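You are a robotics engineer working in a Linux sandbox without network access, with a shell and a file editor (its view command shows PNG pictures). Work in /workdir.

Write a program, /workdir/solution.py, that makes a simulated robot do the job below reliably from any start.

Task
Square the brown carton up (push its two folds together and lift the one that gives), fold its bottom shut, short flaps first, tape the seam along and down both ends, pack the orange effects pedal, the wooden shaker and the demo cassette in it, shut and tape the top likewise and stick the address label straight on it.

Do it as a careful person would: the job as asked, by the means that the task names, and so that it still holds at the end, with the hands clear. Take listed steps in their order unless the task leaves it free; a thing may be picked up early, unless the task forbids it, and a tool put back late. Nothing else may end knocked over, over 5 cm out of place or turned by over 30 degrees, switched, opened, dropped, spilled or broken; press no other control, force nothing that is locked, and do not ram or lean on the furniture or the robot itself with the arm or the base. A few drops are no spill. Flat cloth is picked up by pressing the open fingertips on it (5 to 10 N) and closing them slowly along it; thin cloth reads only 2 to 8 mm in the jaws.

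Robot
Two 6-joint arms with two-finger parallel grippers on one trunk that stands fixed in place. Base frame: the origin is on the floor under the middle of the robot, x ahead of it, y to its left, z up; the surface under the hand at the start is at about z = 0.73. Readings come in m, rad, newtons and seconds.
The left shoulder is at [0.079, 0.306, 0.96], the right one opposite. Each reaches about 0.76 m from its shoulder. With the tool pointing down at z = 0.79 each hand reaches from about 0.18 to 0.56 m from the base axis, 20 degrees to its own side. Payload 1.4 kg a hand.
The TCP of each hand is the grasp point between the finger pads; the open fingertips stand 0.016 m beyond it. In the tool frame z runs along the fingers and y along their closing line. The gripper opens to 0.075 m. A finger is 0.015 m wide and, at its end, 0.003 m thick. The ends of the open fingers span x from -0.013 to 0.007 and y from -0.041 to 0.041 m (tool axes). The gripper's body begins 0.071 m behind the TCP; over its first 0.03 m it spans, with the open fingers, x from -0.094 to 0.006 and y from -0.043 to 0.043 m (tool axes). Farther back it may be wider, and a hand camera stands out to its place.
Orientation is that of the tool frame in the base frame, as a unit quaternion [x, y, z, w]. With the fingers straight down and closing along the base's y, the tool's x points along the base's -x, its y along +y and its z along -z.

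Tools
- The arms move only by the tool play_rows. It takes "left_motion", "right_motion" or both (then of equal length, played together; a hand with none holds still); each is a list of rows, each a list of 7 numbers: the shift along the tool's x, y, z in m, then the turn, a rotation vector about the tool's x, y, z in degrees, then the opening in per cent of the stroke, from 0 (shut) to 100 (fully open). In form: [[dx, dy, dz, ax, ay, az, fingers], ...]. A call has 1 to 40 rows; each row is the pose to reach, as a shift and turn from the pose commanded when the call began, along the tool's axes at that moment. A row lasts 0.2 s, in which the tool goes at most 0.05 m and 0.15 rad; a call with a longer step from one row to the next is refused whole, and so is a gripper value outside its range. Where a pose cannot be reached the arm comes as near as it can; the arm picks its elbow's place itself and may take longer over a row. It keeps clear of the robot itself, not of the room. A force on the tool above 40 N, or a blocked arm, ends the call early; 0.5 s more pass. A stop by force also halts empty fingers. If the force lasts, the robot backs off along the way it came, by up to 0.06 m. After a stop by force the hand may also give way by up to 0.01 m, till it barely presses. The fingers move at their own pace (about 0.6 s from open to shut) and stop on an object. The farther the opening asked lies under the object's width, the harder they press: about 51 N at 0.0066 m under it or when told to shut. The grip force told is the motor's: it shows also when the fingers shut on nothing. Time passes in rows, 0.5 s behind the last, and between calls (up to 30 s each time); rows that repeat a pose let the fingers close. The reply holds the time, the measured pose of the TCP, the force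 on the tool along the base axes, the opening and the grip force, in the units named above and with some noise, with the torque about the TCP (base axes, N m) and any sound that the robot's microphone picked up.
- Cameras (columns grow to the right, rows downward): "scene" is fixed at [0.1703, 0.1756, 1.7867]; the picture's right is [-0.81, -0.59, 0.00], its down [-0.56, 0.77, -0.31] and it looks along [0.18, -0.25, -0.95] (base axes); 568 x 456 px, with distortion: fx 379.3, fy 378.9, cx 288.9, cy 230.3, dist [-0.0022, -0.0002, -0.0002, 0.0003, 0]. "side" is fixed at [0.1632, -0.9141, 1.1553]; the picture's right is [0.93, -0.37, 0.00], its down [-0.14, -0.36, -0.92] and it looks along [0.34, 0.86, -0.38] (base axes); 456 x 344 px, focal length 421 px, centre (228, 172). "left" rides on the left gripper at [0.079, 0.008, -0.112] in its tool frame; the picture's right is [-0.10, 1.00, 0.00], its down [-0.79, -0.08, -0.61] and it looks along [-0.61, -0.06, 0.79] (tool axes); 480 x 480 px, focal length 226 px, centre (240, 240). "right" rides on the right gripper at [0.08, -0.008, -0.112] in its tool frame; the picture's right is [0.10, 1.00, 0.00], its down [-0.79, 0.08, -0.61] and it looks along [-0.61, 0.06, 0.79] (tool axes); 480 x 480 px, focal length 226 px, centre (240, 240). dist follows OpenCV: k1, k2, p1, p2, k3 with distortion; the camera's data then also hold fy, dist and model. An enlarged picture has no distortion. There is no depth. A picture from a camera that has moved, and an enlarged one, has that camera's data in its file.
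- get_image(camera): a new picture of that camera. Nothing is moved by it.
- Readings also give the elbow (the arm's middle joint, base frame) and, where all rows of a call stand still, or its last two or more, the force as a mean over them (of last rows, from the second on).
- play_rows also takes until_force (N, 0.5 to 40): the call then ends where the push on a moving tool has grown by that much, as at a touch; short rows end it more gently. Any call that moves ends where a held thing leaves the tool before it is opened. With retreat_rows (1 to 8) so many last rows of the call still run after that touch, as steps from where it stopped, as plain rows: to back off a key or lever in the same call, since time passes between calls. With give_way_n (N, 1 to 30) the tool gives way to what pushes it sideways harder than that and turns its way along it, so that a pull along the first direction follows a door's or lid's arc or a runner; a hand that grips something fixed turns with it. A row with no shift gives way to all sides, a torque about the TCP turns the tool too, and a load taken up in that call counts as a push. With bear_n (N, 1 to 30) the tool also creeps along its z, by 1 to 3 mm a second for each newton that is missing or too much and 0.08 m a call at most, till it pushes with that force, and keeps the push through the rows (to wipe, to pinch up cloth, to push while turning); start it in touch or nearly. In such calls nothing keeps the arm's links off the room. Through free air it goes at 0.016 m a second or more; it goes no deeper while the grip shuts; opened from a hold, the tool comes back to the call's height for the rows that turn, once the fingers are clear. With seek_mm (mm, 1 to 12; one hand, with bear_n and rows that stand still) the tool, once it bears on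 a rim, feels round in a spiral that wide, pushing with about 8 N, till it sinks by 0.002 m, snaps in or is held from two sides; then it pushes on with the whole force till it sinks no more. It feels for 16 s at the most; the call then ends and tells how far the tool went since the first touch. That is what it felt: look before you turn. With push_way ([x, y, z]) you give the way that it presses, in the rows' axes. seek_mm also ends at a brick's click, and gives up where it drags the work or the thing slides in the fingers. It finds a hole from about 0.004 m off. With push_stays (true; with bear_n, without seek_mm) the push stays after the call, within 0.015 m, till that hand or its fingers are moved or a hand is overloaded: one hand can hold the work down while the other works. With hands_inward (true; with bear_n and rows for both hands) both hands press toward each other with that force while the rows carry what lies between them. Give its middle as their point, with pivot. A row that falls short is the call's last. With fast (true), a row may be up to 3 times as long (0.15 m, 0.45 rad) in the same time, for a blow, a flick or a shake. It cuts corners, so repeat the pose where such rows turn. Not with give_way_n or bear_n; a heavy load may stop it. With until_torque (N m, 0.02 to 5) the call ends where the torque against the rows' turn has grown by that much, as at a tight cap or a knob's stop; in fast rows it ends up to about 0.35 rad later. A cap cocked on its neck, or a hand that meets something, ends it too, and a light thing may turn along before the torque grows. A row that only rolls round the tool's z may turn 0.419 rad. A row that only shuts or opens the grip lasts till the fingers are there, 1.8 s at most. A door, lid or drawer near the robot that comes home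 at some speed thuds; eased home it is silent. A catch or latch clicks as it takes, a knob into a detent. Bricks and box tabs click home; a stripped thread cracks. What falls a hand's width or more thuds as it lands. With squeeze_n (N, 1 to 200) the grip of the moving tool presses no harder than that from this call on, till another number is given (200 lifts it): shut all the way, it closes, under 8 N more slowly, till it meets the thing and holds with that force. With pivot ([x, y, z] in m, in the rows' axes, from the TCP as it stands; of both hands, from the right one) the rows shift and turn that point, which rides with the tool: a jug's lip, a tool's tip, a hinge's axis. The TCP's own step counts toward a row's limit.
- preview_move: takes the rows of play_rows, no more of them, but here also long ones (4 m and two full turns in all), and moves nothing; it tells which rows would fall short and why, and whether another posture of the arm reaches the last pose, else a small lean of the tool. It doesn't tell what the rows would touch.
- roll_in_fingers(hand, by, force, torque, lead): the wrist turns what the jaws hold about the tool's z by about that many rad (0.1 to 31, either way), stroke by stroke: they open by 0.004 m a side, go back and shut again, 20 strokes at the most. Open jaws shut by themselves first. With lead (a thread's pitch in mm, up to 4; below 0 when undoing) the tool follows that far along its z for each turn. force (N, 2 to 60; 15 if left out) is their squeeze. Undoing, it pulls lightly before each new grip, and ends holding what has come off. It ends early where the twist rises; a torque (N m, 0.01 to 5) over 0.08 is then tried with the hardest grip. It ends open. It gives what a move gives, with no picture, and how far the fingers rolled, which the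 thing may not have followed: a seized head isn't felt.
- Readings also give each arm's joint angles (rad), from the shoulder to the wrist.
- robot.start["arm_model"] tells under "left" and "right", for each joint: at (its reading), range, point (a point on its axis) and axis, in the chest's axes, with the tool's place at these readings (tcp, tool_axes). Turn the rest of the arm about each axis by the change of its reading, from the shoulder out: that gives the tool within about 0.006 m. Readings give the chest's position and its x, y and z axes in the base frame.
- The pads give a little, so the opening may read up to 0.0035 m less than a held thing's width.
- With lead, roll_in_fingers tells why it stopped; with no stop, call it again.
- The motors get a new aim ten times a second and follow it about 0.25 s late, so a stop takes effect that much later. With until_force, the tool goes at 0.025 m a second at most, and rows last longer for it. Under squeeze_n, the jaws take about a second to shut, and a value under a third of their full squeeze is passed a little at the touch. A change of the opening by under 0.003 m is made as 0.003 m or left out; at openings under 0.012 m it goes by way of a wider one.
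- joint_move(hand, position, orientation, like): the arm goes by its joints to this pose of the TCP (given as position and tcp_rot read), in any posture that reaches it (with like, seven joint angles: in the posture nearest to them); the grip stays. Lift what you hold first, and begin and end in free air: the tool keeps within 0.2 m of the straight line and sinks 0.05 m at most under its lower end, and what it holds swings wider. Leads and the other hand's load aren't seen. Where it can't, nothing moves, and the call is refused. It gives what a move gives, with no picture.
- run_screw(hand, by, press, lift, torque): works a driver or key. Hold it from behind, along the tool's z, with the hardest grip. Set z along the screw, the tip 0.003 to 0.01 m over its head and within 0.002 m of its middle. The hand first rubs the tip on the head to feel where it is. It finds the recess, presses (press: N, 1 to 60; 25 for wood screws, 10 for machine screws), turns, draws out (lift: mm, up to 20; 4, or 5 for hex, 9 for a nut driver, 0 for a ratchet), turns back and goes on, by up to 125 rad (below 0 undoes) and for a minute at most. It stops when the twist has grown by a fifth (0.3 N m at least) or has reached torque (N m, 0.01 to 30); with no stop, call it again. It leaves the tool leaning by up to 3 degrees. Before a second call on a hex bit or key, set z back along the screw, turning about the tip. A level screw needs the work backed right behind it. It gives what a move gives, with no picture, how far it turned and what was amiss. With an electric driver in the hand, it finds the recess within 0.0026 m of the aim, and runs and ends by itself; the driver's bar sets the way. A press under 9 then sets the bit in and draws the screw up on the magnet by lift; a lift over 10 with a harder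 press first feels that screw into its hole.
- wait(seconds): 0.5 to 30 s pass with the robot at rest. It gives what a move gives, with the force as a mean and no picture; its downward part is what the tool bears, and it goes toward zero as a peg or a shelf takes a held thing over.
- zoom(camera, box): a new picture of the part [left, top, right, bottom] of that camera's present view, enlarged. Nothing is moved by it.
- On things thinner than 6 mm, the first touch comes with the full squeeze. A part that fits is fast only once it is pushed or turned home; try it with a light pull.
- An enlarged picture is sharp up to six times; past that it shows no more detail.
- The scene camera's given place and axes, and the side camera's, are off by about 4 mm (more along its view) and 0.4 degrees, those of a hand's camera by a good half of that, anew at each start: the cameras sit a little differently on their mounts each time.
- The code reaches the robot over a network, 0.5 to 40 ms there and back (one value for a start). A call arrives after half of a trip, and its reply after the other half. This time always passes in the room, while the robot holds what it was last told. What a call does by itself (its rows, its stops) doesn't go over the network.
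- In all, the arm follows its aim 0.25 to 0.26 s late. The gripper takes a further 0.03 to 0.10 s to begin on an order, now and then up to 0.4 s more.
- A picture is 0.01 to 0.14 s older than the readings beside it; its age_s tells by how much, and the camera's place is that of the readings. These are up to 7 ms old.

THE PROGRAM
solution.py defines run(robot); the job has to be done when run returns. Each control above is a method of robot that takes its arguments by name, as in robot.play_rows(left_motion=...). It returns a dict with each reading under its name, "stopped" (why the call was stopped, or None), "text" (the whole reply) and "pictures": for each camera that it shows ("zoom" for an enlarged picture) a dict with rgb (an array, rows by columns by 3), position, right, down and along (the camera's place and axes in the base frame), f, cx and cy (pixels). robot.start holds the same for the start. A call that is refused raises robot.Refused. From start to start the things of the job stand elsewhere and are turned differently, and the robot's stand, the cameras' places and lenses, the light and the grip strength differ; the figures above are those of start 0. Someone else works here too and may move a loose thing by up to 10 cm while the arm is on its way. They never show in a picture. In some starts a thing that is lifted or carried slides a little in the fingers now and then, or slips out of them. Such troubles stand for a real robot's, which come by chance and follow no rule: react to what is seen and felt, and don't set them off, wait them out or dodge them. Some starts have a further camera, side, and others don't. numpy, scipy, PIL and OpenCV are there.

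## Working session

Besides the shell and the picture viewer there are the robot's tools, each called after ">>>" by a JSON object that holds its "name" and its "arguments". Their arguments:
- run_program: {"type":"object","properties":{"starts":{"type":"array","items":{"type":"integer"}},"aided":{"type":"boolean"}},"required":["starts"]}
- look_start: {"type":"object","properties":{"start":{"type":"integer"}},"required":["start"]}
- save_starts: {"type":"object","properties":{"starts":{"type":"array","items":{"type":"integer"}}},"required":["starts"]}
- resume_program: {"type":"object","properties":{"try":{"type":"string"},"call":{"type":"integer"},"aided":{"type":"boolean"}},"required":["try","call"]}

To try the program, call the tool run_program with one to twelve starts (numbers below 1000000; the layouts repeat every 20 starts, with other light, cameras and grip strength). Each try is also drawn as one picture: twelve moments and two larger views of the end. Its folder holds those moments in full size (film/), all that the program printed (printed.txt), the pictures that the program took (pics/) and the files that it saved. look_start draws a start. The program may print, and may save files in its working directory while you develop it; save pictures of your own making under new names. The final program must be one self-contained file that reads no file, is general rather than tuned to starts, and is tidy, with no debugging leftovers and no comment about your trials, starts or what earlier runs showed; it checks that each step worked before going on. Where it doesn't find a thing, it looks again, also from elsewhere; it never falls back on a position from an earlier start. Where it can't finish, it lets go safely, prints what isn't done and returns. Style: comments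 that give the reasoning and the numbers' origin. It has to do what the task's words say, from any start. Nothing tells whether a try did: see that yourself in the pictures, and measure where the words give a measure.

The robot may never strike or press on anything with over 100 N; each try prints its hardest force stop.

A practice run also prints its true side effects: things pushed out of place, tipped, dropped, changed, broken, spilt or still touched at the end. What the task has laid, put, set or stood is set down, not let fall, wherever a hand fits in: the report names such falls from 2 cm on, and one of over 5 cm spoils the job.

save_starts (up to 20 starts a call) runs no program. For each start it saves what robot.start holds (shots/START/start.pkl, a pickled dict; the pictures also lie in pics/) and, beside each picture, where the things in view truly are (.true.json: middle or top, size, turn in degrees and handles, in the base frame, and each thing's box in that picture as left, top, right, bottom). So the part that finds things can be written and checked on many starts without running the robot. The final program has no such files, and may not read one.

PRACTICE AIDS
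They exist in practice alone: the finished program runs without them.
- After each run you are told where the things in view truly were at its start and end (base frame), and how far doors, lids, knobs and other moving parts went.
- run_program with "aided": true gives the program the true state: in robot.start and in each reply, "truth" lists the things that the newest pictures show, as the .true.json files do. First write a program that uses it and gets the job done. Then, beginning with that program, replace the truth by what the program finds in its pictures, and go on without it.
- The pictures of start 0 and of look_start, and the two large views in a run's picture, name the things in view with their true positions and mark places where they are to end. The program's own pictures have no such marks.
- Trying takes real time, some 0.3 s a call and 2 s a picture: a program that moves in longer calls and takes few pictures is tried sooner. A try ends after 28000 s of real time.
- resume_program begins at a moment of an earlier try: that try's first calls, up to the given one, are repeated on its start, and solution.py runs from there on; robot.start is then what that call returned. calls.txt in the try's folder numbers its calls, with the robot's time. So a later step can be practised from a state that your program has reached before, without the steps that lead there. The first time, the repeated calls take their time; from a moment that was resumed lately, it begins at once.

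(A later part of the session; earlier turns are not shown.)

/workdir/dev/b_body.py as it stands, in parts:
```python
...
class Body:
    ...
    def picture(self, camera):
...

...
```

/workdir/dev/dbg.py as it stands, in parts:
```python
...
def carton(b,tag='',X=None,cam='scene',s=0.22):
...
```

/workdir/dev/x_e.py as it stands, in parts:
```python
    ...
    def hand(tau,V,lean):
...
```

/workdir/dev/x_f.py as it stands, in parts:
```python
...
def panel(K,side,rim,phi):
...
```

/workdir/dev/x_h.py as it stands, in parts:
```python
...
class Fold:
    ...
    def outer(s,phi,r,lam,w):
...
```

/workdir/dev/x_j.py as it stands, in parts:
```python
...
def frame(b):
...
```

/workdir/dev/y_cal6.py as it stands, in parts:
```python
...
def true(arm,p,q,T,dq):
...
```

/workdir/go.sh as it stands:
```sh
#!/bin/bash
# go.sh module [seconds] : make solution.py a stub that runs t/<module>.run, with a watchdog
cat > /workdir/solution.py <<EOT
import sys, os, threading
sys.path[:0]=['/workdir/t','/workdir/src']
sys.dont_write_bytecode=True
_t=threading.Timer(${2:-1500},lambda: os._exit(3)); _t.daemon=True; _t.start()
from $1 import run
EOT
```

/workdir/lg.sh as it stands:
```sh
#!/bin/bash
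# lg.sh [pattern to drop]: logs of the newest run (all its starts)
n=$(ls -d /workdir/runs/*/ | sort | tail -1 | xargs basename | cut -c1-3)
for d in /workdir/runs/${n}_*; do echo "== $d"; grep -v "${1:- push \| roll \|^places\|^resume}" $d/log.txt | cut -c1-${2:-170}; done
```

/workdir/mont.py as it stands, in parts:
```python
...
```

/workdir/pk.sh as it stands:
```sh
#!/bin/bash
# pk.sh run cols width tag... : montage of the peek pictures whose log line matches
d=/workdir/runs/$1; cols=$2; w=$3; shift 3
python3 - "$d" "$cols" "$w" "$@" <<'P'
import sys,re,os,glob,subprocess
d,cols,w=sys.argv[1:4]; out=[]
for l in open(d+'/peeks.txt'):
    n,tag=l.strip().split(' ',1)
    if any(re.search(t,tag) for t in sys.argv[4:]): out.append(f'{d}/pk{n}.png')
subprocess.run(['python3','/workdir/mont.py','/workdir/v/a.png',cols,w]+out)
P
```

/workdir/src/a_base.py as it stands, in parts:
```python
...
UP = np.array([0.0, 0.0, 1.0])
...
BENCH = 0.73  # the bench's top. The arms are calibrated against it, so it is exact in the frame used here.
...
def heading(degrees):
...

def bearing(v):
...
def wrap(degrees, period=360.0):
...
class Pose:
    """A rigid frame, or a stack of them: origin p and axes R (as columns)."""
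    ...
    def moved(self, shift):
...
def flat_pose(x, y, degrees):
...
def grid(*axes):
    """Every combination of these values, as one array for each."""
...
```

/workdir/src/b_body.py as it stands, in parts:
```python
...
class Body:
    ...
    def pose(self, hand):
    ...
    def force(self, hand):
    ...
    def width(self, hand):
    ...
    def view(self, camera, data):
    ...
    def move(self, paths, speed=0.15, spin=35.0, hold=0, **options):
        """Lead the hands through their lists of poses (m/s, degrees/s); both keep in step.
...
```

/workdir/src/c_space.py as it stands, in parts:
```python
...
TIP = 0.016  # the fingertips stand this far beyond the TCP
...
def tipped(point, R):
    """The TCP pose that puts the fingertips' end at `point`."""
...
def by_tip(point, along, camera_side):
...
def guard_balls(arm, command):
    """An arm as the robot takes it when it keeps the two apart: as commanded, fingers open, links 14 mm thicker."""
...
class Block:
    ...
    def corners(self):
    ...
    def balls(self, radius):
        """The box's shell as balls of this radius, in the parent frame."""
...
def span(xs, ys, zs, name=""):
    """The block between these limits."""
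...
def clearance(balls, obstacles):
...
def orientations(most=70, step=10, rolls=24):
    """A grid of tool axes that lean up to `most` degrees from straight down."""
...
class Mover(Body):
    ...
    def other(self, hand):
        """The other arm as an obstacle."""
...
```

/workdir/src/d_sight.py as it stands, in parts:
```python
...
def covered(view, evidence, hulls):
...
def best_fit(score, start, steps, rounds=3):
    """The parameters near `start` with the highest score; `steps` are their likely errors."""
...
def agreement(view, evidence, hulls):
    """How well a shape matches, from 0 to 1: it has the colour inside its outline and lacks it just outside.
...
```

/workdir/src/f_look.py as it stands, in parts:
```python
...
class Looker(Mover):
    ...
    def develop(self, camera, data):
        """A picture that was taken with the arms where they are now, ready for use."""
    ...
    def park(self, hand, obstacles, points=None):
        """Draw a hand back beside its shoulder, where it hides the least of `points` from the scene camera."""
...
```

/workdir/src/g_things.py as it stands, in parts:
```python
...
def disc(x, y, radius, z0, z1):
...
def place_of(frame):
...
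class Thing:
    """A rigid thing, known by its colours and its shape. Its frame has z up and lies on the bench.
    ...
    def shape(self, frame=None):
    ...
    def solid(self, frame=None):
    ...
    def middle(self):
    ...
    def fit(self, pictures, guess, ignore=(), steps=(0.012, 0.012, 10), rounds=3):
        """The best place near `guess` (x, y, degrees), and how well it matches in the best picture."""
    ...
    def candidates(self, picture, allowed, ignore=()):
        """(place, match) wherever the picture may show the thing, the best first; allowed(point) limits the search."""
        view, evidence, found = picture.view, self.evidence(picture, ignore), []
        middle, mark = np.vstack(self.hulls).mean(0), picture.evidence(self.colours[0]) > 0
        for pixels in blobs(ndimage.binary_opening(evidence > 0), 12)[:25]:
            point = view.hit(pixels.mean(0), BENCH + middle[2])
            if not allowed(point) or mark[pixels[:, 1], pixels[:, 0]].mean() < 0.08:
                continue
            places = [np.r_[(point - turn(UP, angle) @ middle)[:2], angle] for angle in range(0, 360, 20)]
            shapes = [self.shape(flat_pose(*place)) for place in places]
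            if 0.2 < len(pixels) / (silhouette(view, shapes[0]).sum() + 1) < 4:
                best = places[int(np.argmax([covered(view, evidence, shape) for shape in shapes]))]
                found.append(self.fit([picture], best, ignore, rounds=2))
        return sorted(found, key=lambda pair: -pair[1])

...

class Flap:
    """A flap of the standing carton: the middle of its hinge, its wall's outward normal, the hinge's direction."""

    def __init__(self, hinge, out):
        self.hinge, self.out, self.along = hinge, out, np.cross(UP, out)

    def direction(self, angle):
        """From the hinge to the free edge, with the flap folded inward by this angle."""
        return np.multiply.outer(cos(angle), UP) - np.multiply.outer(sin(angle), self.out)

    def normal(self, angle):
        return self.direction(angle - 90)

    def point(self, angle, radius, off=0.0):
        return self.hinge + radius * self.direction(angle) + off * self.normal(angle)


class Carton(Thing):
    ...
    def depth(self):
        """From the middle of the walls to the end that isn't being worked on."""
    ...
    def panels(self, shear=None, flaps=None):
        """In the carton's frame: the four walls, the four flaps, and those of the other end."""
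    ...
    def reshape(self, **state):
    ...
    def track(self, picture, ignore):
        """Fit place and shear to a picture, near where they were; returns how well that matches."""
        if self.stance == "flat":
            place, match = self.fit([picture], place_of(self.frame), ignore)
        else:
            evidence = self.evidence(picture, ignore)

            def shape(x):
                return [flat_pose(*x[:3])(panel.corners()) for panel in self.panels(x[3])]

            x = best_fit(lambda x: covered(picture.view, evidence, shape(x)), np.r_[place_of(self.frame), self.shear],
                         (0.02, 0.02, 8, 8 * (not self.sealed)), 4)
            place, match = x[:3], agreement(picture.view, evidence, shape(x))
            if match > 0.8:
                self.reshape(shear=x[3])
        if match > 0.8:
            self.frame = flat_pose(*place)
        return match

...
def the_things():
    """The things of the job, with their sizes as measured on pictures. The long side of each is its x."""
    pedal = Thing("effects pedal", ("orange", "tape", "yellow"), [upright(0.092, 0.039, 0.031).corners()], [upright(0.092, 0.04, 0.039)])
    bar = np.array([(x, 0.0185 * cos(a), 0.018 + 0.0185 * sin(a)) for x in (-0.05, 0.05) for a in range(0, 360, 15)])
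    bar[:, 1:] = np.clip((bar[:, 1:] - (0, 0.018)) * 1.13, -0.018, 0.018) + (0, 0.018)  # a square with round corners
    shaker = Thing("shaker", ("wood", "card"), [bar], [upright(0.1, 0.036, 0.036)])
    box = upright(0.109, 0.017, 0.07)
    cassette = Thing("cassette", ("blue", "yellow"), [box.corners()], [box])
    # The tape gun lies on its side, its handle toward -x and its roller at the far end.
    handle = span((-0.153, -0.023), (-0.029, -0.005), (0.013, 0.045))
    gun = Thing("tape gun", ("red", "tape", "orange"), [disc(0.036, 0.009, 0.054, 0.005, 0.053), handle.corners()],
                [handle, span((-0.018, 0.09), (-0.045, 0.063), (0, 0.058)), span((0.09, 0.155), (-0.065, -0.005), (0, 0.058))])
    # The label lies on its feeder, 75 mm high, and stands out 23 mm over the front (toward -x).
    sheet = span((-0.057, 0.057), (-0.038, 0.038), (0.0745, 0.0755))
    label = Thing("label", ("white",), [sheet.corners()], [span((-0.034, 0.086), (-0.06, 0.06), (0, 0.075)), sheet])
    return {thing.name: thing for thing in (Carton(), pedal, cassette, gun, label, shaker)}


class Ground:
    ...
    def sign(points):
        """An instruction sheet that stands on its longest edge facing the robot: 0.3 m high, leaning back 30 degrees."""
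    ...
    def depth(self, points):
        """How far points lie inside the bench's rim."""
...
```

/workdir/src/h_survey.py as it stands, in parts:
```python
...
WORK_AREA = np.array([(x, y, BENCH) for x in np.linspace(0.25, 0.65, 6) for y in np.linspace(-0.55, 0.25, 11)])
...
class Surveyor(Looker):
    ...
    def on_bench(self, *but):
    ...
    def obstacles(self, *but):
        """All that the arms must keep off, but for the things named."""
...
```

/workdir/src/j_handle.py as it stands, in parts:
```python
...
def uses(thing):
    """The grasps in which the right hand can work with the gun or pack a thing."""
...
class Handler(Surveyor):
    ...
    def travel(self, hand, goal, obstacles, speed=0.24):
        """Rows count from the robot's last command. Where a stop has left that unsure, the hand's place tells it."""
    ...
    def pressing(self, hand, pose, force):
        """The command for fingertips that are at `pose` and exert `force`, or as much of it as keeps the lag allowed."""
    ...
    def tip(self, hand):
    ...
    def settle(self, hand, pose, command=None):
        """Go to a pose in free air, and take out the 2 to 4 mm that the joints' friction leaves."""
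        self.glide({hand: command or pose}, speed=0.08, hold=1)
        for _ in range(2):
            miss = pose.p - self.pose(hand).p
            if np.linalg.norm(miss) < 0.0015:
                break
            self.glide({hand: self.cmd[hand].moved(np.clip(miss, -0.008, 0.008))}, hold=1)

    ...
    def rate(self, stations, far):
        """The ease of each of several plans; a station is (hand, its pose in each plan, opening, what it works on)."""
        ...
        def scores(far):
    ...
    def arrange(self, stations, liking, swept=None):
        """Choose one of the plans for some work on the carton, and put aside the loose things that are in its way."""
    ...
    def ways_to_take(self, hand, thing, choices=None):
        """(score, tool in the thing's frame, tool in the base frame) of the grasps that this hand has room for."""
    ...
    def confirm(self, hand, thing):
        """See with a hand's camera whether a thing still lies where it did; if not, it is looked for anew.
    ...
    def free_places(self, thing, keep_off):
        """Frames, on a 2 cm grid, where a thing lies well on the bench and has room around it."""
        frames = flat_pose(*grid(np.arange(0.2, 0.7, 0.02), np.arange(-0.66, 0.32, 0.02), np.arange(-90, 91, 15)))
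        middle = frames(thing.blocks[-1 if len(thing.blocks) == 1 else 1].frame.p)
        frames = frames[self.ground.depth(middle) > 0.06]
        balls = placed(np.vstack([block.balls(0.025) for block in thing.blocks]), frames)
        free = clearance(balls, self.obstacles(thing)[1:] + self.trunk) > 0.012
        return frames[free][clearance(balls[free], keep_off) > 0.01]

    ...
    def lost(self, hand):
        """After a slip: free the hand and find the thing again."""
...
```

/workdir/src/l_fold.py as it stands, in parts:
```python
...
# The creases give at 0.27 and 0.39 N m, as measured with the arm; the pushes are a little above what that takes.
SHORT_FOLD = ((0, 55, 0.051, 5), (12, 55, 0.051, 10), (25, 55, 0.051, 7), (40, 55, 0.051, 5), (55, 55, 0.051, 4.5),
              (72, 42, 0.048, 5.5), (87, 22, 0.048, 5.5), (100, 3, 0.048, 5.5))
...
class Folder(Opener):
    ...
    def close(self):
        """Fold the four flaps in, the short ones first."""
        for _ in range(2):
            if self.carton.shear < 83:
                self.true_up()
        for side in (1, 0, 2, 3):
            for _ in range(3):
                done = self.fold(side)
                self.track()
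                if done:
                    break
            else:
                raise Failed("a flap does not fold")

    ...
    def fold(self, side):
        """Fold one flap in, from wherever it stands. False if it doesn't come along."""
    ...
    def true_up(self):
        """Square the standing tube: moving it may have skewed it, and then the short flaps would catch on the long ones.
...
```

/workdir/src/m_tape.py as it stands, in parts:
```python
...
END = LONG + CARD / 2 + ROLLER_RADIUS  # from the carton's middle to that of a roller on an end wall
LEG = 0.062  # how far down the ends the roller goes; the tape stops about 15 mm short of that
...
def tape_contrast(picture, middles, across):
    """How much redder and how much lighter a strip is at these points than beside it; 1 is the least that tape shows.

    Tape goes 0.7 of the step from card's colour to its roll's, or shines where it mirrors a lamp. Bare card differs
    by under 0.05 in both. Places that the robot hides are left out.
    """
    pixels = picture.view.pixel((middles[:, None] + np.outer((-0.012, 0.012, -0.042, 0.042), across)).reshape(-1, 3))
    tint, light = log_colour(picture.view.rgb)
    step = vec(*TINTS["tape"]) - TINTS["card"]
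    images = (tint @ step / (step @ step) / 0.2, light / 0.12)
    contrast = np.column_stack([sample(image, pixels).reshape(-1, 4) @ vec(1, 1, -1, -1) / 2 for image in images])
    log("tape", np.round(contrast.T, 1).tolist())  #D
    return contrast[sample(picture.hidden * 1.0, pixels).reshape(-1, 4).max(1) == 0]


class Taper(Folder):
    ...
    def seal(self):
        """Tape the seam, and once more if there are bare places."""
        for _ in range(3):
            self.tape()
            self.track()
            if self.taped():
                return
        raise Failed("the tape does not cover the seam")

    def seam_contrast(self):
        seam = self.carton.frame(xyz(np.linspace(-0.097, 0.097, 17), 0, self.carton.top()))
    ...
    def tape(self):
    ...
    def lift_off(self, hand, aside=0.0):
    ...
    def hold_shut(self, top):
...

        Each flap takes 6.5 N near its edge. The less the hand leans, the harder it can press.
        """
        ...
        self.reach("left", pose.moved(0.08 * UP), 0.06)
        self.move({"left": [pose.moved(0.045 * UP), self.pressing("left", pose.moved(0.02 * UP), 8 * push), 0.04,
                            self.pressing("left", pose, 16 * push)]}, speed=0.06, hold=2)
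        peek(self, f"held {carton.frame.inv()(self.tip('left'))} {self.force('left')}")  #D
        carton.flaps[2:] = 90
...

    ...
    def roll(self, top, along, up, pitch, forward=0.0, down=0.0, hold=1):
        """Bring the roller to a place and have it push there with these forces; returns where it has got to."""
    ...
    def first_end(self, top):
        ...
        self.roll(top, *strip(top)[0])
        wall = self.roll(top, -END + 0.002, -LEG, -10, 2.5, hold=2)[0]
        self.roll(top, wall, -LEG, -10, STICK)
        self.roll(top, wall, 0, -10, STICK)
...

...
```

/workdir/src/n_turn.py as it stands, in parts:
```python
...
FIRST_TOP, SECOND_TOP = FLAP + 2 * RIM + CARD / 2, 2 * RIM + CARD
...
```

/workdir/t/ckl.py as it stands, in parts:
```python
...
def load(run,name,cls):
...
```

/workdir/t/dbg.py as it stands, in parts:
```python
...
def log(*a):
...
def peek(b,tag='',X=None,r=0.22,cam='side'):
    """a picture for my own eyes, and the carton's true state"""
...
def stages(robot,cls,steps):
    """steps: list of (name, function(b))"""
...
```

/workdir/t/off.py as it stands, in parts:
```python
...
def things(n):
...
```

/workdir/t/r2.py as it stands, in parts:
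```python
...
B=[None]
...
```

View /workdir/v/a.png

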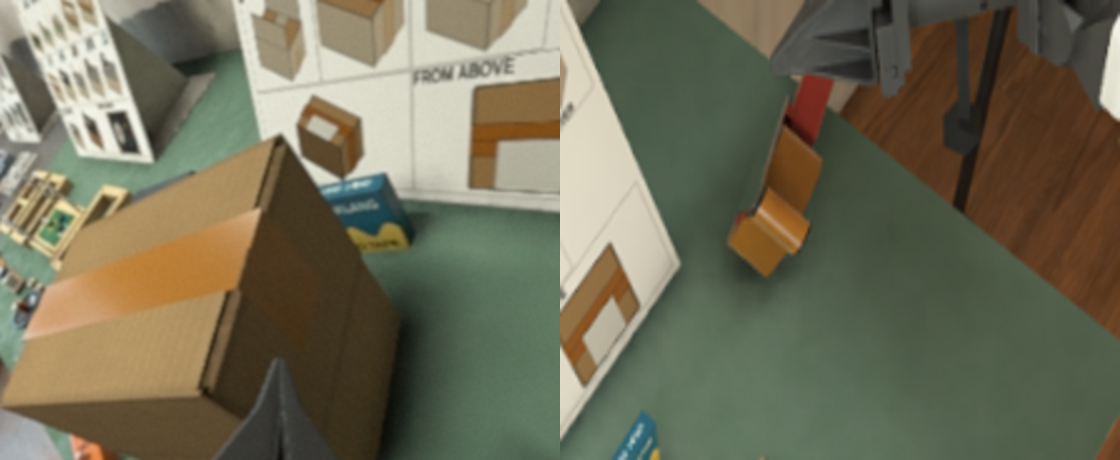

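```bash
cd /workdir; cat >> t/ckl.py <<'E'
def pic(b,run,name,cam='scene'):
    import json; from PIL import Image
    d=glob.glob(f'/workdir/runs/{run}*')[0]; j=json.load(open(f'{d}/pics/{name}.json')); j['rgb']=np.array(Image.open(f'{d}/pics/{name}.png').convert('RGB'))
    return b.develop(cam,j)
E
cat > t/p15.py <<'E'
from ckl import *
from o_pack import *
builtins.carton_truth=lambda b:''
b=load('090_start10','close1',Packer)
g=b.things['tape gun']
for h in HANDS: b.park(h,b.obstacles(),WORK_AREA)
others=[hull for o in b.on_bench(g) for hull in o.shape()]
p=pic(b,'090_start10','278_zoom'); c=g.candidates(p,b.possible,others); print(c)
p=pic(b,'090_start10','279_zoom'); r=g.fit([p],c[0][0],others,(0.005,0.005,4)); print(r)
g.frame=flat_pose(*r[0]); print(b.ways_to_take('right',g,uses(g)),b.ways_to_take('right',g))
E
cd t; timeout 200 python3 p15.py; grep -n "def develop" -A16 ../src/f_look.py; grep -n "def carried" -A6 ../src/c_space.py; grep -B2 -A12 Traceback ../runs/090_start10/log.txt | cut -c1-150; grep -n "File" ../runs/090_start10/log.txt
```

```text
[(array([  0.6008,  -0.5891, 103.3176]), 0.7863086462020874)]
(array([  0.6009,  -0.5891, 103.3426]), 0.7694495916366577)
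[] []
54:    def develop(self, camera, data):
55-        """A picture that was taken with the arms where they are now, ready for use."""
56-        view = self.view(camera, data)
57-        hulls = [block.corners() for block in self.trunk[:1]]
58-        for h in HANDS:
59-            parts = robot_hulls(self.arm[h], self.joints(h), self.width(h))
60-            hulls += parts[:3] if h == camera else parts
61-        ahead = [hull[(hull - view.pose.p) @ view.pose.R[:, 2] > 0.01] for hull in hulls]
62-        if camera not in self.tints:
63-            self.tints[camera] = bench_tint(view.rgb)
64-        return Picture(view, self.tints[camera], silhouette(view, [hull for hull in ahead if len(hull)]))
65-
66-    def look(self, camera="scene", points=None):
67-        return self.develop(camera, self.shoot(camera, points))
68-
69-    def sight_lines(self, points):
70-        """The scene camera's lines of sight to these points, as an obstacle."""
197:    def carried(self, hand, opening=None):
198-        opening = self.grip[hand] if opening is None else opening
199-        return np.vstack([hand_balls(opening), self.load[hand]])
200-
201-    def other(self, hand):
202-        """The other arm as an obstacle."""
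203-        h = HANDS[hand == "left"]
115:  File "/workdir/src/m_tape.py", line 121, in tape
118:  File "/workdir/src/j_handle.py", line 287, in fetch
121:  File "/workdir/src/j_handle.py", line 267, in shift
```

```bash
cd /workdir; python3 - <<'E'
def sub(p,*pairs):
    s=open(p).read()
    for a,b in pairs:
        assert s.count(a)==1,(p,a,s.count(a))
        s=s.replace(a,b)
    open(p,'w').write(s)
open('/workdir/t/ed.py','w').write('''def sub(p,*pairs):
    p='/workdir/src/'+p; s=open(p).read()
    for a,b in pairs:
        if isinstance(a,tuple): i=s.index(a[0]); a=s[i:s.index(a[1],i)] if a[1] else s[i:]
        assert s.count(a)==1,(p,a,s.count(a))
        s=s.replace(a,b)
    open(p,'w').write(s)
''')
E
cd t; python3 - <<'E'
from ed import sub
sub('g_things.py',
('''                best = places[int(np.argmax([covered(view, evidence, shape) for shape in shapes]))]
                found.append(self.fit([picture], best, ignore, rounds=2))
''','''                scores = np.array([covered(view, evidence, shape) for shape in shapes])
                peaks = np.flatnonzero(scores == ndimage.maximum_filter1d(scores, 5, mode="wrap"))
                found += [self.fit([picture], places[k], ignore, rounds=2) for k in peaks[np.argsort(-scores[peaks])[:2]]]
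'''),
('''class Flap:''','''class Gun(Thing):
    """The tape gun. It lies on its side, its handle toward -x and its roller at the far end."""

    def __init__(self):
        handle = span((-0.153, -0.023), (-0.029, -0.005), (0.013, 0.045))
        super().__init__("tape gun", ("red", "tape", "orange"), [disc(0.036, 0.009, 0.054, 0.005, 0.053), handle.corners()],
                         [handle, span((-0.018, 0.09), (-0.045, 0.063), (0, 0.058)), span((0.09, 0.155), (-0.065, -0.005), (0, 0.058))])

    def evidence(self, picture, ignore):
        """The floor has much the roll's colour, so that counts only within the roll's radius from something red."""
        red = ndimage.binary_opening(picture.evidence("red") > 0)
        reach = 0.05 * picture.view.f[0] / (picture.view.pose.p[2] - BENCH - 0.05)
        evidence = super().evidence(picture, ignore)
        return np.where(ndimage.distance_transform_edt(~red) < reach, evidence, -np.abs(evidence))


class Flap:'''),
(('''    # The tape gun lies on its side''','''    # The label lies on'''),''),
("cassette, gun, label, shaker)","cassette, Gun(), label, shaker)"),
('''            if match > 0.8:
                self.reshape(shear=x[3])
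''','''            flaps = self.flaps
            if match < 0.93 and self.stance == "standing" and 0 < flaps.sum() < 360:
                # A flap may not stand as its fold should have left it.
                bent = np.flatnonzero(flaps)

                def angles(values):
                    return np.bincount(bent, np.clip(values, 1, 90), 4)

                flaps = angles(best_fit(lambda values: covered(picture.view, evidence, shape(x, angles(values))), flaps[bent], 25 + 0 * bent))
                match = agreement(picture.view, evidence, shape(x, flaps))
            if match > 0.8:
                self.reshape(shear=x[3], flaps=flaps)
'''),
('''            def shape(x):
                return [flat_pose(*x[:3])(panel.corners()) for panel in self.panels(x[3])]
''','''            def shape(x, flaps=None):
                return [flat_pose(*x[:3])(panel.corners()) for panel in self.panels(x[3], flaps)]
'''))
sub('l_fold.py',
("(25, 55, 0.051, 7), (40, 55, 0.051, 5), (55, 55, 0.051, 4.5),","(25, 55, 0.051, 9.5), (40, 55, 0.051, 7), (55, 55, 0.051, 5.5),"),
(('''        for _ in range(2):
            if self.carton.shear < 83:''','''                done = self.fold(side)'''),'''        for side in (1, 0, 2, 3):
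            for _ in range(4):
                if side == 1 and self.carton.shear < 84.5 and not self.carton.sealed:
                    self.true_up()
'''))
sub('m_tape.py',
(('''        self.move({"left": [pose.moved(0.045 * UP), self.pressing(''','''        peek(self, f"held'''),'''        self.move({"left": [pose.moved(0.045 * UP), self.pressing("left", pose.moved(0.02 * UP), 8 * push), 0.04]}, speed=0.06, hold=2)
        for share in (0.8, 1):
            # A hand that the flaps still hold up lags by that much more.
            high = max(self.tip("left")[2] - BENCH - top - 0.006, 0)
            self.move({"left": self.pressing("left", pose.moved(share * high * UP), 16 * push)}, speed=0.03, hold=2)
'''),
('''        wall = self.roll(top, -END + 0.002, -LEG, -10, 2.5, hold=2)[0]
''','''        # Where the roller meets the wall tells where the carton is, as the gun lies in the hand.
        wall = -END
        self.carton.frame *= Pose((wall - self.roll(top, wall + 0.002, -LEG, -10, 2.5, hold=2)[0], 0, 0))
'''),
("light / 0.12)","light / 0.12)  "),
("/ 0.2, light / 0.12)  ","/ 0.12, light / 0.12)"),
('''    Tape goes 0.7 of the step from card's colour to its roll's, or shines where it mirrors a lamp. Bare card differs
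    by under 0.05 in both.''','''    Tape goes 0.7 of the step from card's colour to its roll's (0.2 in deep shade), or shines where it mirrors a lamp.
    Bare card differs by under 0.05 in both.'''),
('''            self.tape()
            self.track()
''','''            try:
                self.tape()
            except Slipped:
                self.lift_off("left")
                self.lost("right")
            self.track()
'''))
sub('j_handle.py',
('''        frames = frames[self.ground.depth(middle) > 0.06]
''','''        frames = frames[(self.ground.depth(middle) > 0.06) & (self.ground.depth(frames(np.vstack(thing.hulls))).min(-1) > 0)]
'''))
E
sed -n '/def lost/,/def put_aside/p' ../src/j_handle.py >/dev/null; grep -n "def __call__" -A5 ../src/a_base.py; cat >> p15.py <<'E'
print(len(b.free_places(g,b.zone).p))
E
timeout 200 python3 p15.py; ls ../dev ../t | tr '\n' ' ' | cut -c1-900
```

```text
90:    def __call__(self, *point):
91-        """Points given in this frame, in the parent frame."""
92-        points = np.asarray(point[0] if len(point) == 1 else point, float)
93-        origin = self.p[..., None, :] if self.p.ndim > 1 and points.ndim > 1 else self.p
94-        return points @ self.R.swapaxes(-1, -2) + origin
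95-
[(array([  0.5745,  -0.5209, 270.7111]), 0.9433891773223877), (array([  0.6008,  -0.5891, 103.3176]), 0.7863086462020874)]
(array([  0.5748,  -0.5198, 270.2553]), 0.9339203238487244)
[(np.float64(1.7025573413645663), <a_base.Pose object at 0x7f319313fd10>, <a_base.Pose object at 0x7f3193145430>)] [(np.float64(1.6500000000000001), <a_base.Pose object at 0x7f3193145070>, <a_base.Pose object at 0x7f3193146210>), (np.float64(1.587653608229763), <a_base.Pose object at 0x7f31931451f0>, <a_base.Pose object at 0x7f3193146810>)]
730
../dev: a_base.py b_body.py c_space.py dbg.py gunlib.py off.py stage.py t1.py t2.py x_cal.py x_cal2.py x_data.py x_e.py x_f.py x_fr.py x_g.py x_grip.py x_gunlook.py x_h.py x_i.py x_j.py x_k.py x_l.py x_m.py x_n.py x_o.py x_p.py x_q.py x_r.py x_s.py x_sq.py x_t2.py x_tape.py y_cal.py y_cal2.py y_cal3.py y_cal4.py y_cal5.py y_cal6.py y_err.py y_reach.py y_reach2.py y_tape.py y_w.py  ../t: a1.py a2.py a3.py ckl.py dbg.py e1.py e2.py e3.py ed.py f1.py f2.py f3.py f4.py off.py offp.py p1.py p10.py p11.py p12.py p13.py p14.py p15.py p2.py p3.py p4.py p5.py p6.py p7.py p8.py p9.py q1.py q2.py q3.py q4.py r1.py r2.py r3.py r4.py r5.py r6.py s1.py s2.py s3.py s4.py v1.py v2.py 
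```

```bash
cd /workdir/t; python3 - <<'E'
from ed import sub
sub('g_things.py',
(('class Gun(Thing):','class Flap:'),''),
('''    # The label lies on''','''    # The tape gun lies on its side, its handle toward -x and its roller at the far end.
    handle = span((-0.153, -0.023), (-0.029, -0.005), (0.013, 0.045))
    gun = Thing("tape gun", ("red", "tape", "orange"), [disc(0.036, 0.009, 0.054, 0.005, 0.053), handle.corners()],
                [handle, span((-0.018, 0.09), (-0.045, 0.063), (0, 0.058)), span((0.09, 0.155), (-0.065, -0.005), (0, 0.058))])
    # The label lies on'''),
("cassette, Gun(), label","cassette, gun, label"))
E
cat > ../src/p_label.py <<'E'
from o_pack import *

LABEL = vec(0.057, 0.038, 0.075)  # half its length and width, and its height on the feeder
LABEL_BITE = 0.014  # of the 23 mm that stand out


def label_grasps():
    """The tool in the label's frame, with one finger over the end that stands out and one under it; and the liking."""
    lean, yaw, camera = grid(np.arange(40, 81, 5), np.arange(-30, 31, 10), (-1, 1))
    axes = aim(heading(yaw) * sin(lean)[:, None] - np.outer(cos(lean), UP), heading(yaw + 90 * camera))
    return tipped(vec(LABEL_BITE - LABEL[0], 0, LABEL[2]), axes), lean / 50 - np.abs(yaw) / 30
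E
cat > p15.py <<'E'
from ckl import *
from p_label import *
import glob,json
b=load('090_start10','close1',Packer)
tools,liking=label_grasps(); lab=b.things['label']
lean=np.round(np.degrees(np.arccos(-tools.R[:,2,2]))); yaw=np.round(bearing(tools.R[...,2])); cam=np.sign(tools.R[:,1,0])
for k in range(20):
    T=[t for f in glob.glob(f'/workdir/shots/{k}/pics/*.true.json') for t in (lambda j:j if isinstance(j,list) else j.get('things',j))(json.load(open(f))) if isinstance(t,dict) and t['name']=='address label']
    if not T: print(k,'none'); continue
    t=T[0]; f=flat_pose(*t['centre'][:2],wrap(t['yaw']+90)); lab.frame=f; P=f*tools; out=[]
    for h in HANDS:
        e=b.rate([(h,P,0.036,[]),(h,P.moved(-0.04*f.R[:,0]),0.036,[]),(h,P.moved(0.08*UP-0.03*f.R[:,0]),0.0,[])],[])
        i=(np.minimum(4*e,1.5)+liking).argmax(); out.append(f'{h[0]} e{e[i]:.2f} lean {lean[i]:.0f} yaw {yaw[i]:.0f} cam {cam[i]:.0f}')
    print(k,np.round(place_of(f),2),*out,sep=' | ')
for pl in ((0.44,-0.16,-54),(0.48,-0.2,-46),(0.42,-0.22,-62)):
    f=flat_pose(*pl)*Pose((0,-0.03,SECOND_TOP-0.075+0.005)); P=f*tools
    for h in HANDS:
        e=b.rate([(h,P,0.02,[]),(h,P.moved(0.08*UP),0,[])],[])
        print(pl,h,[[int(l) for l in lean[(e>0.3)&(yaw==0)&(cam==c)]] for c in (-1,1)])
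E
timeout 300 python3 p15.py
```

```text
0 | [0.6  0.05 2.  ] | l e1.00 lean 80 yaw 0 cam 1 | r e1.00 lean 80 yaw 0 cam -1
1 | [ 0.59  0.12 20.  ] | l e0.50 lean 80 yaw 0 cam -1 | r e1.00 lean 80 yaw 0 cam -1
2 | [  0.53   0.14 -23.  ] | l e0.58 lean 65 yaw 0 cam -1 | r e0.90 lean 80 yaw 20 cam -1
3 | [0.58 0.06 7.  ] | l e1.00 lean 80 yaw 0 cam 1 | r e1.00 lean 80 yaw 0 cam -1
4 | [  0.58   0.18 -15.  ] | l e0.87 lean 65 yaw 0 cam -1 | r e0.38 lean 80 yaw 20 cam -1
5 | [0.6  0.16 0.  ] | l e0.63 lean 75 yaw 0 cam 1 | r e0.43 lean 80 yaw 0 cam -1
6 | [  0.47   0.09 -29.  ] | l e0.72 lean 60 yaw 0 cam -1 | r e0.53 lean 80 yaw 20 cam -1
7 | [ 0.49  0.06 21.  ] | l e0.43 lean 80 yaw 0 cam 1 | r e0.77 lean 75 yaw 0 cam -1
8 | [0.5  0.16 0.  ] | l e0.68 lean 70 yaw 0 cam 1 | r e0.91 lean 80 yaw 0 cam -1
9 | [0.5  0.06 0.  ] | l e0.61 lean 80 yaw 0 cam 1 | r e1.00 lean 80 yaw 0 cam -1
10 | [ 0.63  0.07 12.  ] | l e0.80 lean 80 yaw 0 cam -1 | r e1.00 lean 80 yaw 0 cam -1
11 | [  0.48   0.02 -11.  ] | l e0.59 lean 75 yaw 0 cam 1 | r e0.60 lean 80 yaw 0 cam -1
12 | [  0.65   0.13 -62.  ] | l e1.00 lean 80 yaw 0 cam -1 | r e-2.86 lean 80 yaw 30 cam 1
13 | [ 0.46  0.13 12.  ] | l e0.57 lean 75 yaw 0 cam 1 | r e0.44 lean 70 yaw 0 cam -1
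14 | [ 0.48  0.04 13.  ] | l e0.59 lean 80 yaw 0 cam 1 | r e0.43 lean 80 yaw 0 cam -1
15 | [  0.58   0.19 -22.  ] | l e0.58 lean 70 yaw 0 cam -1 | r e0.31 lean 80 yaw 20 cam 1
16 | [ 0.47 -0.04 -7.  ] | l e0.46 lean 75 yaw 0 cam -1 | r e0.56 lean 80 yaw 0 cam -1
17 | [0.5 0.1 0. ] | l e0.66 lean 75 yaw 0 cam 1 | r e1.00 lean 80 yaw 0 cam -1
18 | [0.57 0.19 2.  ] | l e0.80 lean 70 yaw 0 cam 1 | r e0.51 lean 80 yaw 0 cam 1
19 | [ 0.52  0.14 -8.  ] | l e0.97 lean 65 yaw 0 cam 1 | r e0.68 lean 80 yaw 0 cam -1
(0.44, -0.16, -54) left [[40, 45, 50, 55, 60, 65, 70, 75, 80], [40, 45, 50, 55, 60, 65, 70, 75, 80]]
(0.44, -0.16, -54) right [[40, 45, 50, 55, 60], []]
(0.48, -0.2, -46) left [[40, 45, 50, 55, 60, 65, 70, 75, 80], [40, 45, 50, 55, 60, 65, 70, 75, 80]]
(0.48, -0.2, -46) right [[40, 45, 50, 55, 60, 65, 70, 75, 80], []]
(0.42, -0.22, -62) left [[40, 45, 50, 55, 60, 65, 70, 75, 80], [40, 45, 50, 55, 60, 65, 70, 75, 80]]
(0.42, -0.22, -62) right [[40, 45, 50, 55, 60], []]
```

```bash
cd /workdir/t; cat > ../src/p_label.py <<'E'
from o_pack import *

LABEL = vec(0.057, 0.038, 0.075)  # half its length and width, and its height on the feeder
LABEL_BITE = 0.014  # of the 23 mm that stand out
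LABEL_PLACE = vec(0, -0.03, 0)  # on the carton's top: on the near flap, as the sheet shows it, 10 mm from the edge


def label_hold(tip, lean, camera):
    """The tool, pointing along the label's x, with one finger over its end and one under it."""
    return by_tip(tip, xyz(sin(lean), 0, -cos(lean)), xyz(0, camera, 0))


class Labeller(Packer):
    """Sticks the label on."""

    def take_label(self):
        """Pinch the end that stands out of the feeder with the left hand and draw the label off; returns the camera's side."""
        label = self.things["label"]
        lean, camera = grid(np.arange(50, 81, 5), (-1, 1))
        for _ in range(3):
            poses = label.frame * label_hold(vec(LABEL_BITE - LABEL[0], 0, LABEL[2]), lean, camera)
            back = -label.frame.R[:, 0]
            k = self.arrange([("left", poses.moved(shift), 0.036, self.carton.solid()) for shift in (0.05 * back, 0 * UP, 0.03 * back + 0.08 * UP)],
                             lean / 100)
            pose = poses[k]
            log("label", lean[k], camera[k])  #D
            self.reach("left", pose.moved(0.05 * back), 0.036)
            self.settle("left", pose.moved(0.05 * back))
            if self.confirm("left", label):
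                break
        self.settle("left", pose)
        peek(self, "label at", label.middle(), 0.1)  #D
        self.move({"left": [0.0]}, hold=4, squeeze_n=200)
        peek(self, f"label pinched {self.width('left')}", label.middle(), 0.1)  #D
        self.move({"left": [pose.moved(0.01 * back + 0.03 * UP)]}, speed=0.04)
        peek(self, f"label peel {self.force('left')}", label.middle(), 0.1)  #D
        self.move({"left": [pose.moved(0.03 * back + 0.08 * UP)]}, speed=0.06)
        peek(self, f"label up {self.force('left')}", label.middle() + 0.04 * UP, 0.1)  #D
        self.load["left"] = span((-0.038, 0.038), (-0.02, 0.02), (TIP, TIP + 0.1)).balls(0.02)
        return camera[k]

    def lay_label(self, frame, camera):
        """Touch down with the far end and lay the label back from there."""
        free = 2 * LABEL[0] - LABEL_BITE

        def holding_at(slope, rise=0.0):
            return frame * label_hold(xyz(LABEL[0] - 0.98 * free * cos(slope), 0, 0.98 * free * sin(slope) + rise), 58, camera)

        self.travel("left", holding_at(40, 0.04), self.obstacles(), 0.15)
        self.settle("left", holding_at(40, 0.02))
        peek(self, "label over", frame.p, 0.12)  #D
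        for slope in (40, 30, 20, 10, 4):
            self.move({"left": holding_at(slope)}, speed=0.04)
            peek(self, f"label {slope} {np.round(1000 * frame.inv()(self.tip('left')))}", frame.p, 0.12)  #D
        self.load["left"] = np.zeros((0, 4))
        poses = tipped(frame(0.015, 0, 0), orientations(40))
        k = self.arrange([("right", pose, 0.0, []) for pose in (poses, poses.moved(0.05 * UP))],
                         np.minimum(clearance(guard_balls(self.arm["right"], poses), [self.other("right")]) / 0.02, 2) - poses.R[:, 2, 2])
        self.reach("right", poses[k].moved(0.05 * UP), 0.0)
        self.move({"right": [poses[k], self.pressing("right", poses[k], -6 * UP)]}, speed=0.06, hold=2)
        peek(self, f"label pinned {self.force('right')}", frame.p, 0.12)  #D
        self.move({"left": [0.008] * 3}, hold=2)
        peek(self, "label opened", frame.p, 0.12)  #D
        self.move({"left": self.cmd["left"].moved(-0.04 * frame.R[:, 0] + 0.004 * UP)}, speed=0.04, hold=2)
        peek(self, f"label drawn {self.force('left')}", frame.p, 0.12)  #D
        self.move({"left": self.cmd["left"].moved(-0.03 * frame.R[:, 0] + 0.05 * UP)}, speed=0.08)
        self.lift_off("right")
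        peek(self, "label free", frame.p, 0.12)  #D
E
cat > f5.py <<'E'
from r6 import *
from p_label import *
class Dev(Labeller):
    def __init__(s,r): super().__init__(r); B[0]=s
_ct=builtins.carton_truth
def lt(b): return ' '.join(str({k:v for k,v in t.items() if k not in('box','name','size')}) for t in b.state.get('truth') or [] if t['name']=='address label')
import dbg; dbg.carton_truth=lt
def label(b):
    b.lay_label(flat_pose(0.47,-0.06,-60)*Pose(0.009*UP),b.take_label())
    b.park('left',b.obstacles(),WORK_AREA); b.park('right',b.obstacles(),WORK_AREA); peek(b,'label end',vec(0.47,-0.06,0.74),0.12,'scene')
def run(robot): stages(robot,Dev,[('survey',survey),('label',label)])
E
cd ..; ./go.sh f5 600
```

```text
(no output)
```

>>> {"name": "resume_program", "arguments": {"try": "090_start5", "call": 66, "aided": true}}

```text
start 5: the program ran to its end; ended at 139 s after 42 calls; force stops 0; side effects: none; picture: runs/091_start5/film.png
truly, at the start (base frame, m): brown carton middle [0.475, -0.085, 0.732], turned -90.0 degrees; orange effects pedal middle [0.336, 0.144, 0.749], turned 178.0 degrees; brown carton inside top [0.43, -0.085, 0.808], turned -90.0 degrees; wooden shaker middle [0.465, 0.149, 0.748], turned -112.0 degrees; demo cassette middle [0.665, -0.16, 0.765], turned -88.0 degrees; address label middle [0.6, 0.155, 0.805], turned -90.0 degrees; woofer middle [0.415, 0.465, 0.759], turned -90.0 degrees; brass thumb nut middle [0.395, 0.563, 0.737], turned -90.0 degrees; brown carton front bottom flap middle [0.386, -0.085, 0.732], turned to 0.0 degrees (shut 90.0, open 0.0); brown carton left bottom flap middle [0.39, -0.055, 0.738], turned to 0.0 degrees (shut 90.0, open 0.0); brown carton back bottom flap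 middle [0.386, -0.235, 0.741], turned to 0.0 degrees (shut 90.0, open 0.0); woofer ring middle [0.415, 0.345, 0.735], turned -90.0 degrees; brown carton right bottom flap middle [0.39, -0.265, 0.734], turned to -0.0 degrees (shut 90.0, open 0.0); brown carton left wall middle [0.475, -0.055, 0.738], turned to 2.0 degrees (shut 90.0, open 0.0); brown carton back wall middle [0.475, -0.235, 0.741], turned to 178.0 degrees (shut 90.0, open 0.0); brown carton right wall middle [0.475, -0.265, 0.734], turned to 2.0 degrees (shut 90.0, open 0.0)
truly, at the end (base frame, m): brown carton middle [0.475, -0.086, 0.732], turned -90.0 degrees; orange effects pedal middle [0.336, 0.144, 0.749], turned 178.0 degrees; brown carton inside top [0.431, -0.086, 0.808], turned -90.0 degrees; wooden shaker middle [0.465, 0.149, 0.748], turned -112.0 degrees; demo cassette middle [0.665, -0.16, 0.765], turned -88.0 degrees; address label middle [0.476, -0.062, 0.741], turned -150.0 degrees; woofer middle [0.415, 0.465, 0.759], turned -90.0 degrees; woofer ring middle [0.415, 0.345, 0.735], turned -90.0 degrees; plywood frame middle [0.59, 0.485, 0.742], turned 0.0 degrees; grey baffle middle [0.59, 0.338, 0.741], turned 0.0 degrees; brown carton right bottom flap middle [0.39, -0.266, 0.735], turned to 0.3 degrees (shut 90.0, open 0.0); brown carton back bottom flap middle [0.387, -0.236, 0.741], turned to 0.0 degrees (shut 90.0, open 0.0); speaker back panel middle [0.57, 0.665, 0.788], turned -90.0 degrees; oak parts strip middle [0.425, 0.735, 0.736], turned -90.0 degrees; label feeder middle [0.626, 0.155, 0.767], turned -90.0 degrees; red tape gun middle [0.524, -0.471, 0.759], turned 10.0 degrees
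truly, parts that move: brown carton front bottom flap turns from 90 (shut) to 0 (open) degrees: 0 at the start, 0 to 0.4 on the way, 0.4 at the end; brown carton left bottom flap turns from 90 (shut) to 0 (open) degrees: 0 at the start, -0.1 to 0 on the way, -0 at the end; brown carton back bottom flap turns from 90 (shut) to 0 (open) degrees: 0 at the start, 0 to 0 on the way, 0 at the end; brown carton right bottom flap turns from 90 (shut) to 0 (open) degrees: -0 at the start, -0 to 0.3 on the way, 0.3 at the end; brown carton left wall turns from 90 (shut) to 0 (open) degrees: 2 at the start, 2 to 2 on the way, 2 at the end; brown carton back wall turns from 90 (shut) to 0 (open) degrees: 178 at the start, 178 to 178 on the way, 178 at the end; brown carton right wall turns from 90 (shut) to 0 (open) degrees: 2 at the start, 2 to 2 on the way, 2 at the end; brown carton left top flap turns from 90 (shut) to 0 (open) degrees: 0 at the start, 0 to 0 on the way, 0 at the end
```

```bash
cd /workdir; ./lg.sh | cut -c1-210; ./pk.sh 091_start5 5 320 label
```

```text
== /workdir/runs/091_start5
arrange 11 0.44 1.15 [0.47, 0.47, 1.0]
label 75 1
confirm label 0.81 [ 3.1  0.4 -1.3]
[73 t=95] peek label at {'centre': [0.6, 0.155, 0.805], 'yaw': -90.0, 'tilt': 0, 'foot_top_z': [0.804, 0.806]}
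[75 t=97] peek label pinched 0.0004 {'centre': [0.601, 0.155, 0.81], 'yaw': -90.0, 'tilt': 0, 'foot_top_z': [0.805, 0.815]}
[77 t=99] peek label peel [0.5 0.4 0. ] {'centre': [0.59, 0.16, 0.821], 'yaw': -90.0, 'tilt': 17, 'foot_top_z': [0.805, 0.836]}
[79 t=101] peek label up [ 0.7 -0.9 -1.1] {'centre': [0.565, 0.158, 0.861], 'yaw': -90.0, 'tilt': 30, 'foot_top_z': [0.836, 0.887]}
[84 t=106] peek label over {'centre': [0.482, -0.068, 0.79], 'yaw': -150.0, 'tilt': 45, 'foot_top_z': [0.752, 0.828]}
[86 t=108] peek label 40 [-19.   1.  64.] {'centre': [0.484, -0.07, 0.776], 'yaw': -150.0, 'tilt': 39, 'foot_top_z': [0.741, 0.811]}
[88 t=109] peek label 30 [-27.  -0.  51.] {'centre': [0.48, -0.069, 0.77], 'yaw': -150.0, 'tilt': 30, 'foot_top_z': [0.742, 0.798]}
[90 t=110] peek label 20 [-34.   0.  36.] {'centre': [0.478, -0.065, 0.762], 'yaw': -150.0, 'tilt': 20, 'foot_top_z': [0.741, 0.782]}
[92 t=111] peek label 10 [-38.  -0.  19.] {'centre': [0.477, -0.063, 0.754], 'yaw': -150.0, 'tilt': 5, 'foot_top_z': [0.741, 0.766]}
[94 t=112] peek label 4 [-38.   0.  14.] {'centre': [0.478, -0.064, 0.75], 'yaw': -150.0, 'tilt': 3, 'foot_top_z': [0.74, 0.76]}
arrange 31 1.0 1.6 [1.0, 1.0]
[97 t=122] peek label pinned [-0.5 -0.1  5.6] {'centre': [0.478, -0.064, 0.75], 'yaw': -150.0, 'tilt': 2, 'foot_top_z': [0.739, 0.76]}
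[99 t=124] peek label opened {'centre': [0.477, -0.063, 0.748], 'yaw': -150.0, 'tilt': 2, 'foot_top_z': [0.739, 0.757]}
[101 t=126] peek label drawn [ 0.1 -0.2 -0.7] {'centre': [0.476, -0.062, 0.741], 'yaw': -150.0, 'tilt': 2, 'foot_top_z': [0.739, 0.743]}
[104 t=129] peek label free {'centre': [0.476, -0.062, 0.741], 'yaw': -150.0, 'tilt': 2, 'foot_top_z': [0.739, 0.743]}
[107 t=138] peek label end {'centre': [0.476, -0.062, 0.741], 'yaw': -150.0, 'tilt': 2, 'foot_top_z': [0.739, 0.743]}
MARK label call 108 t=139 real 104
```

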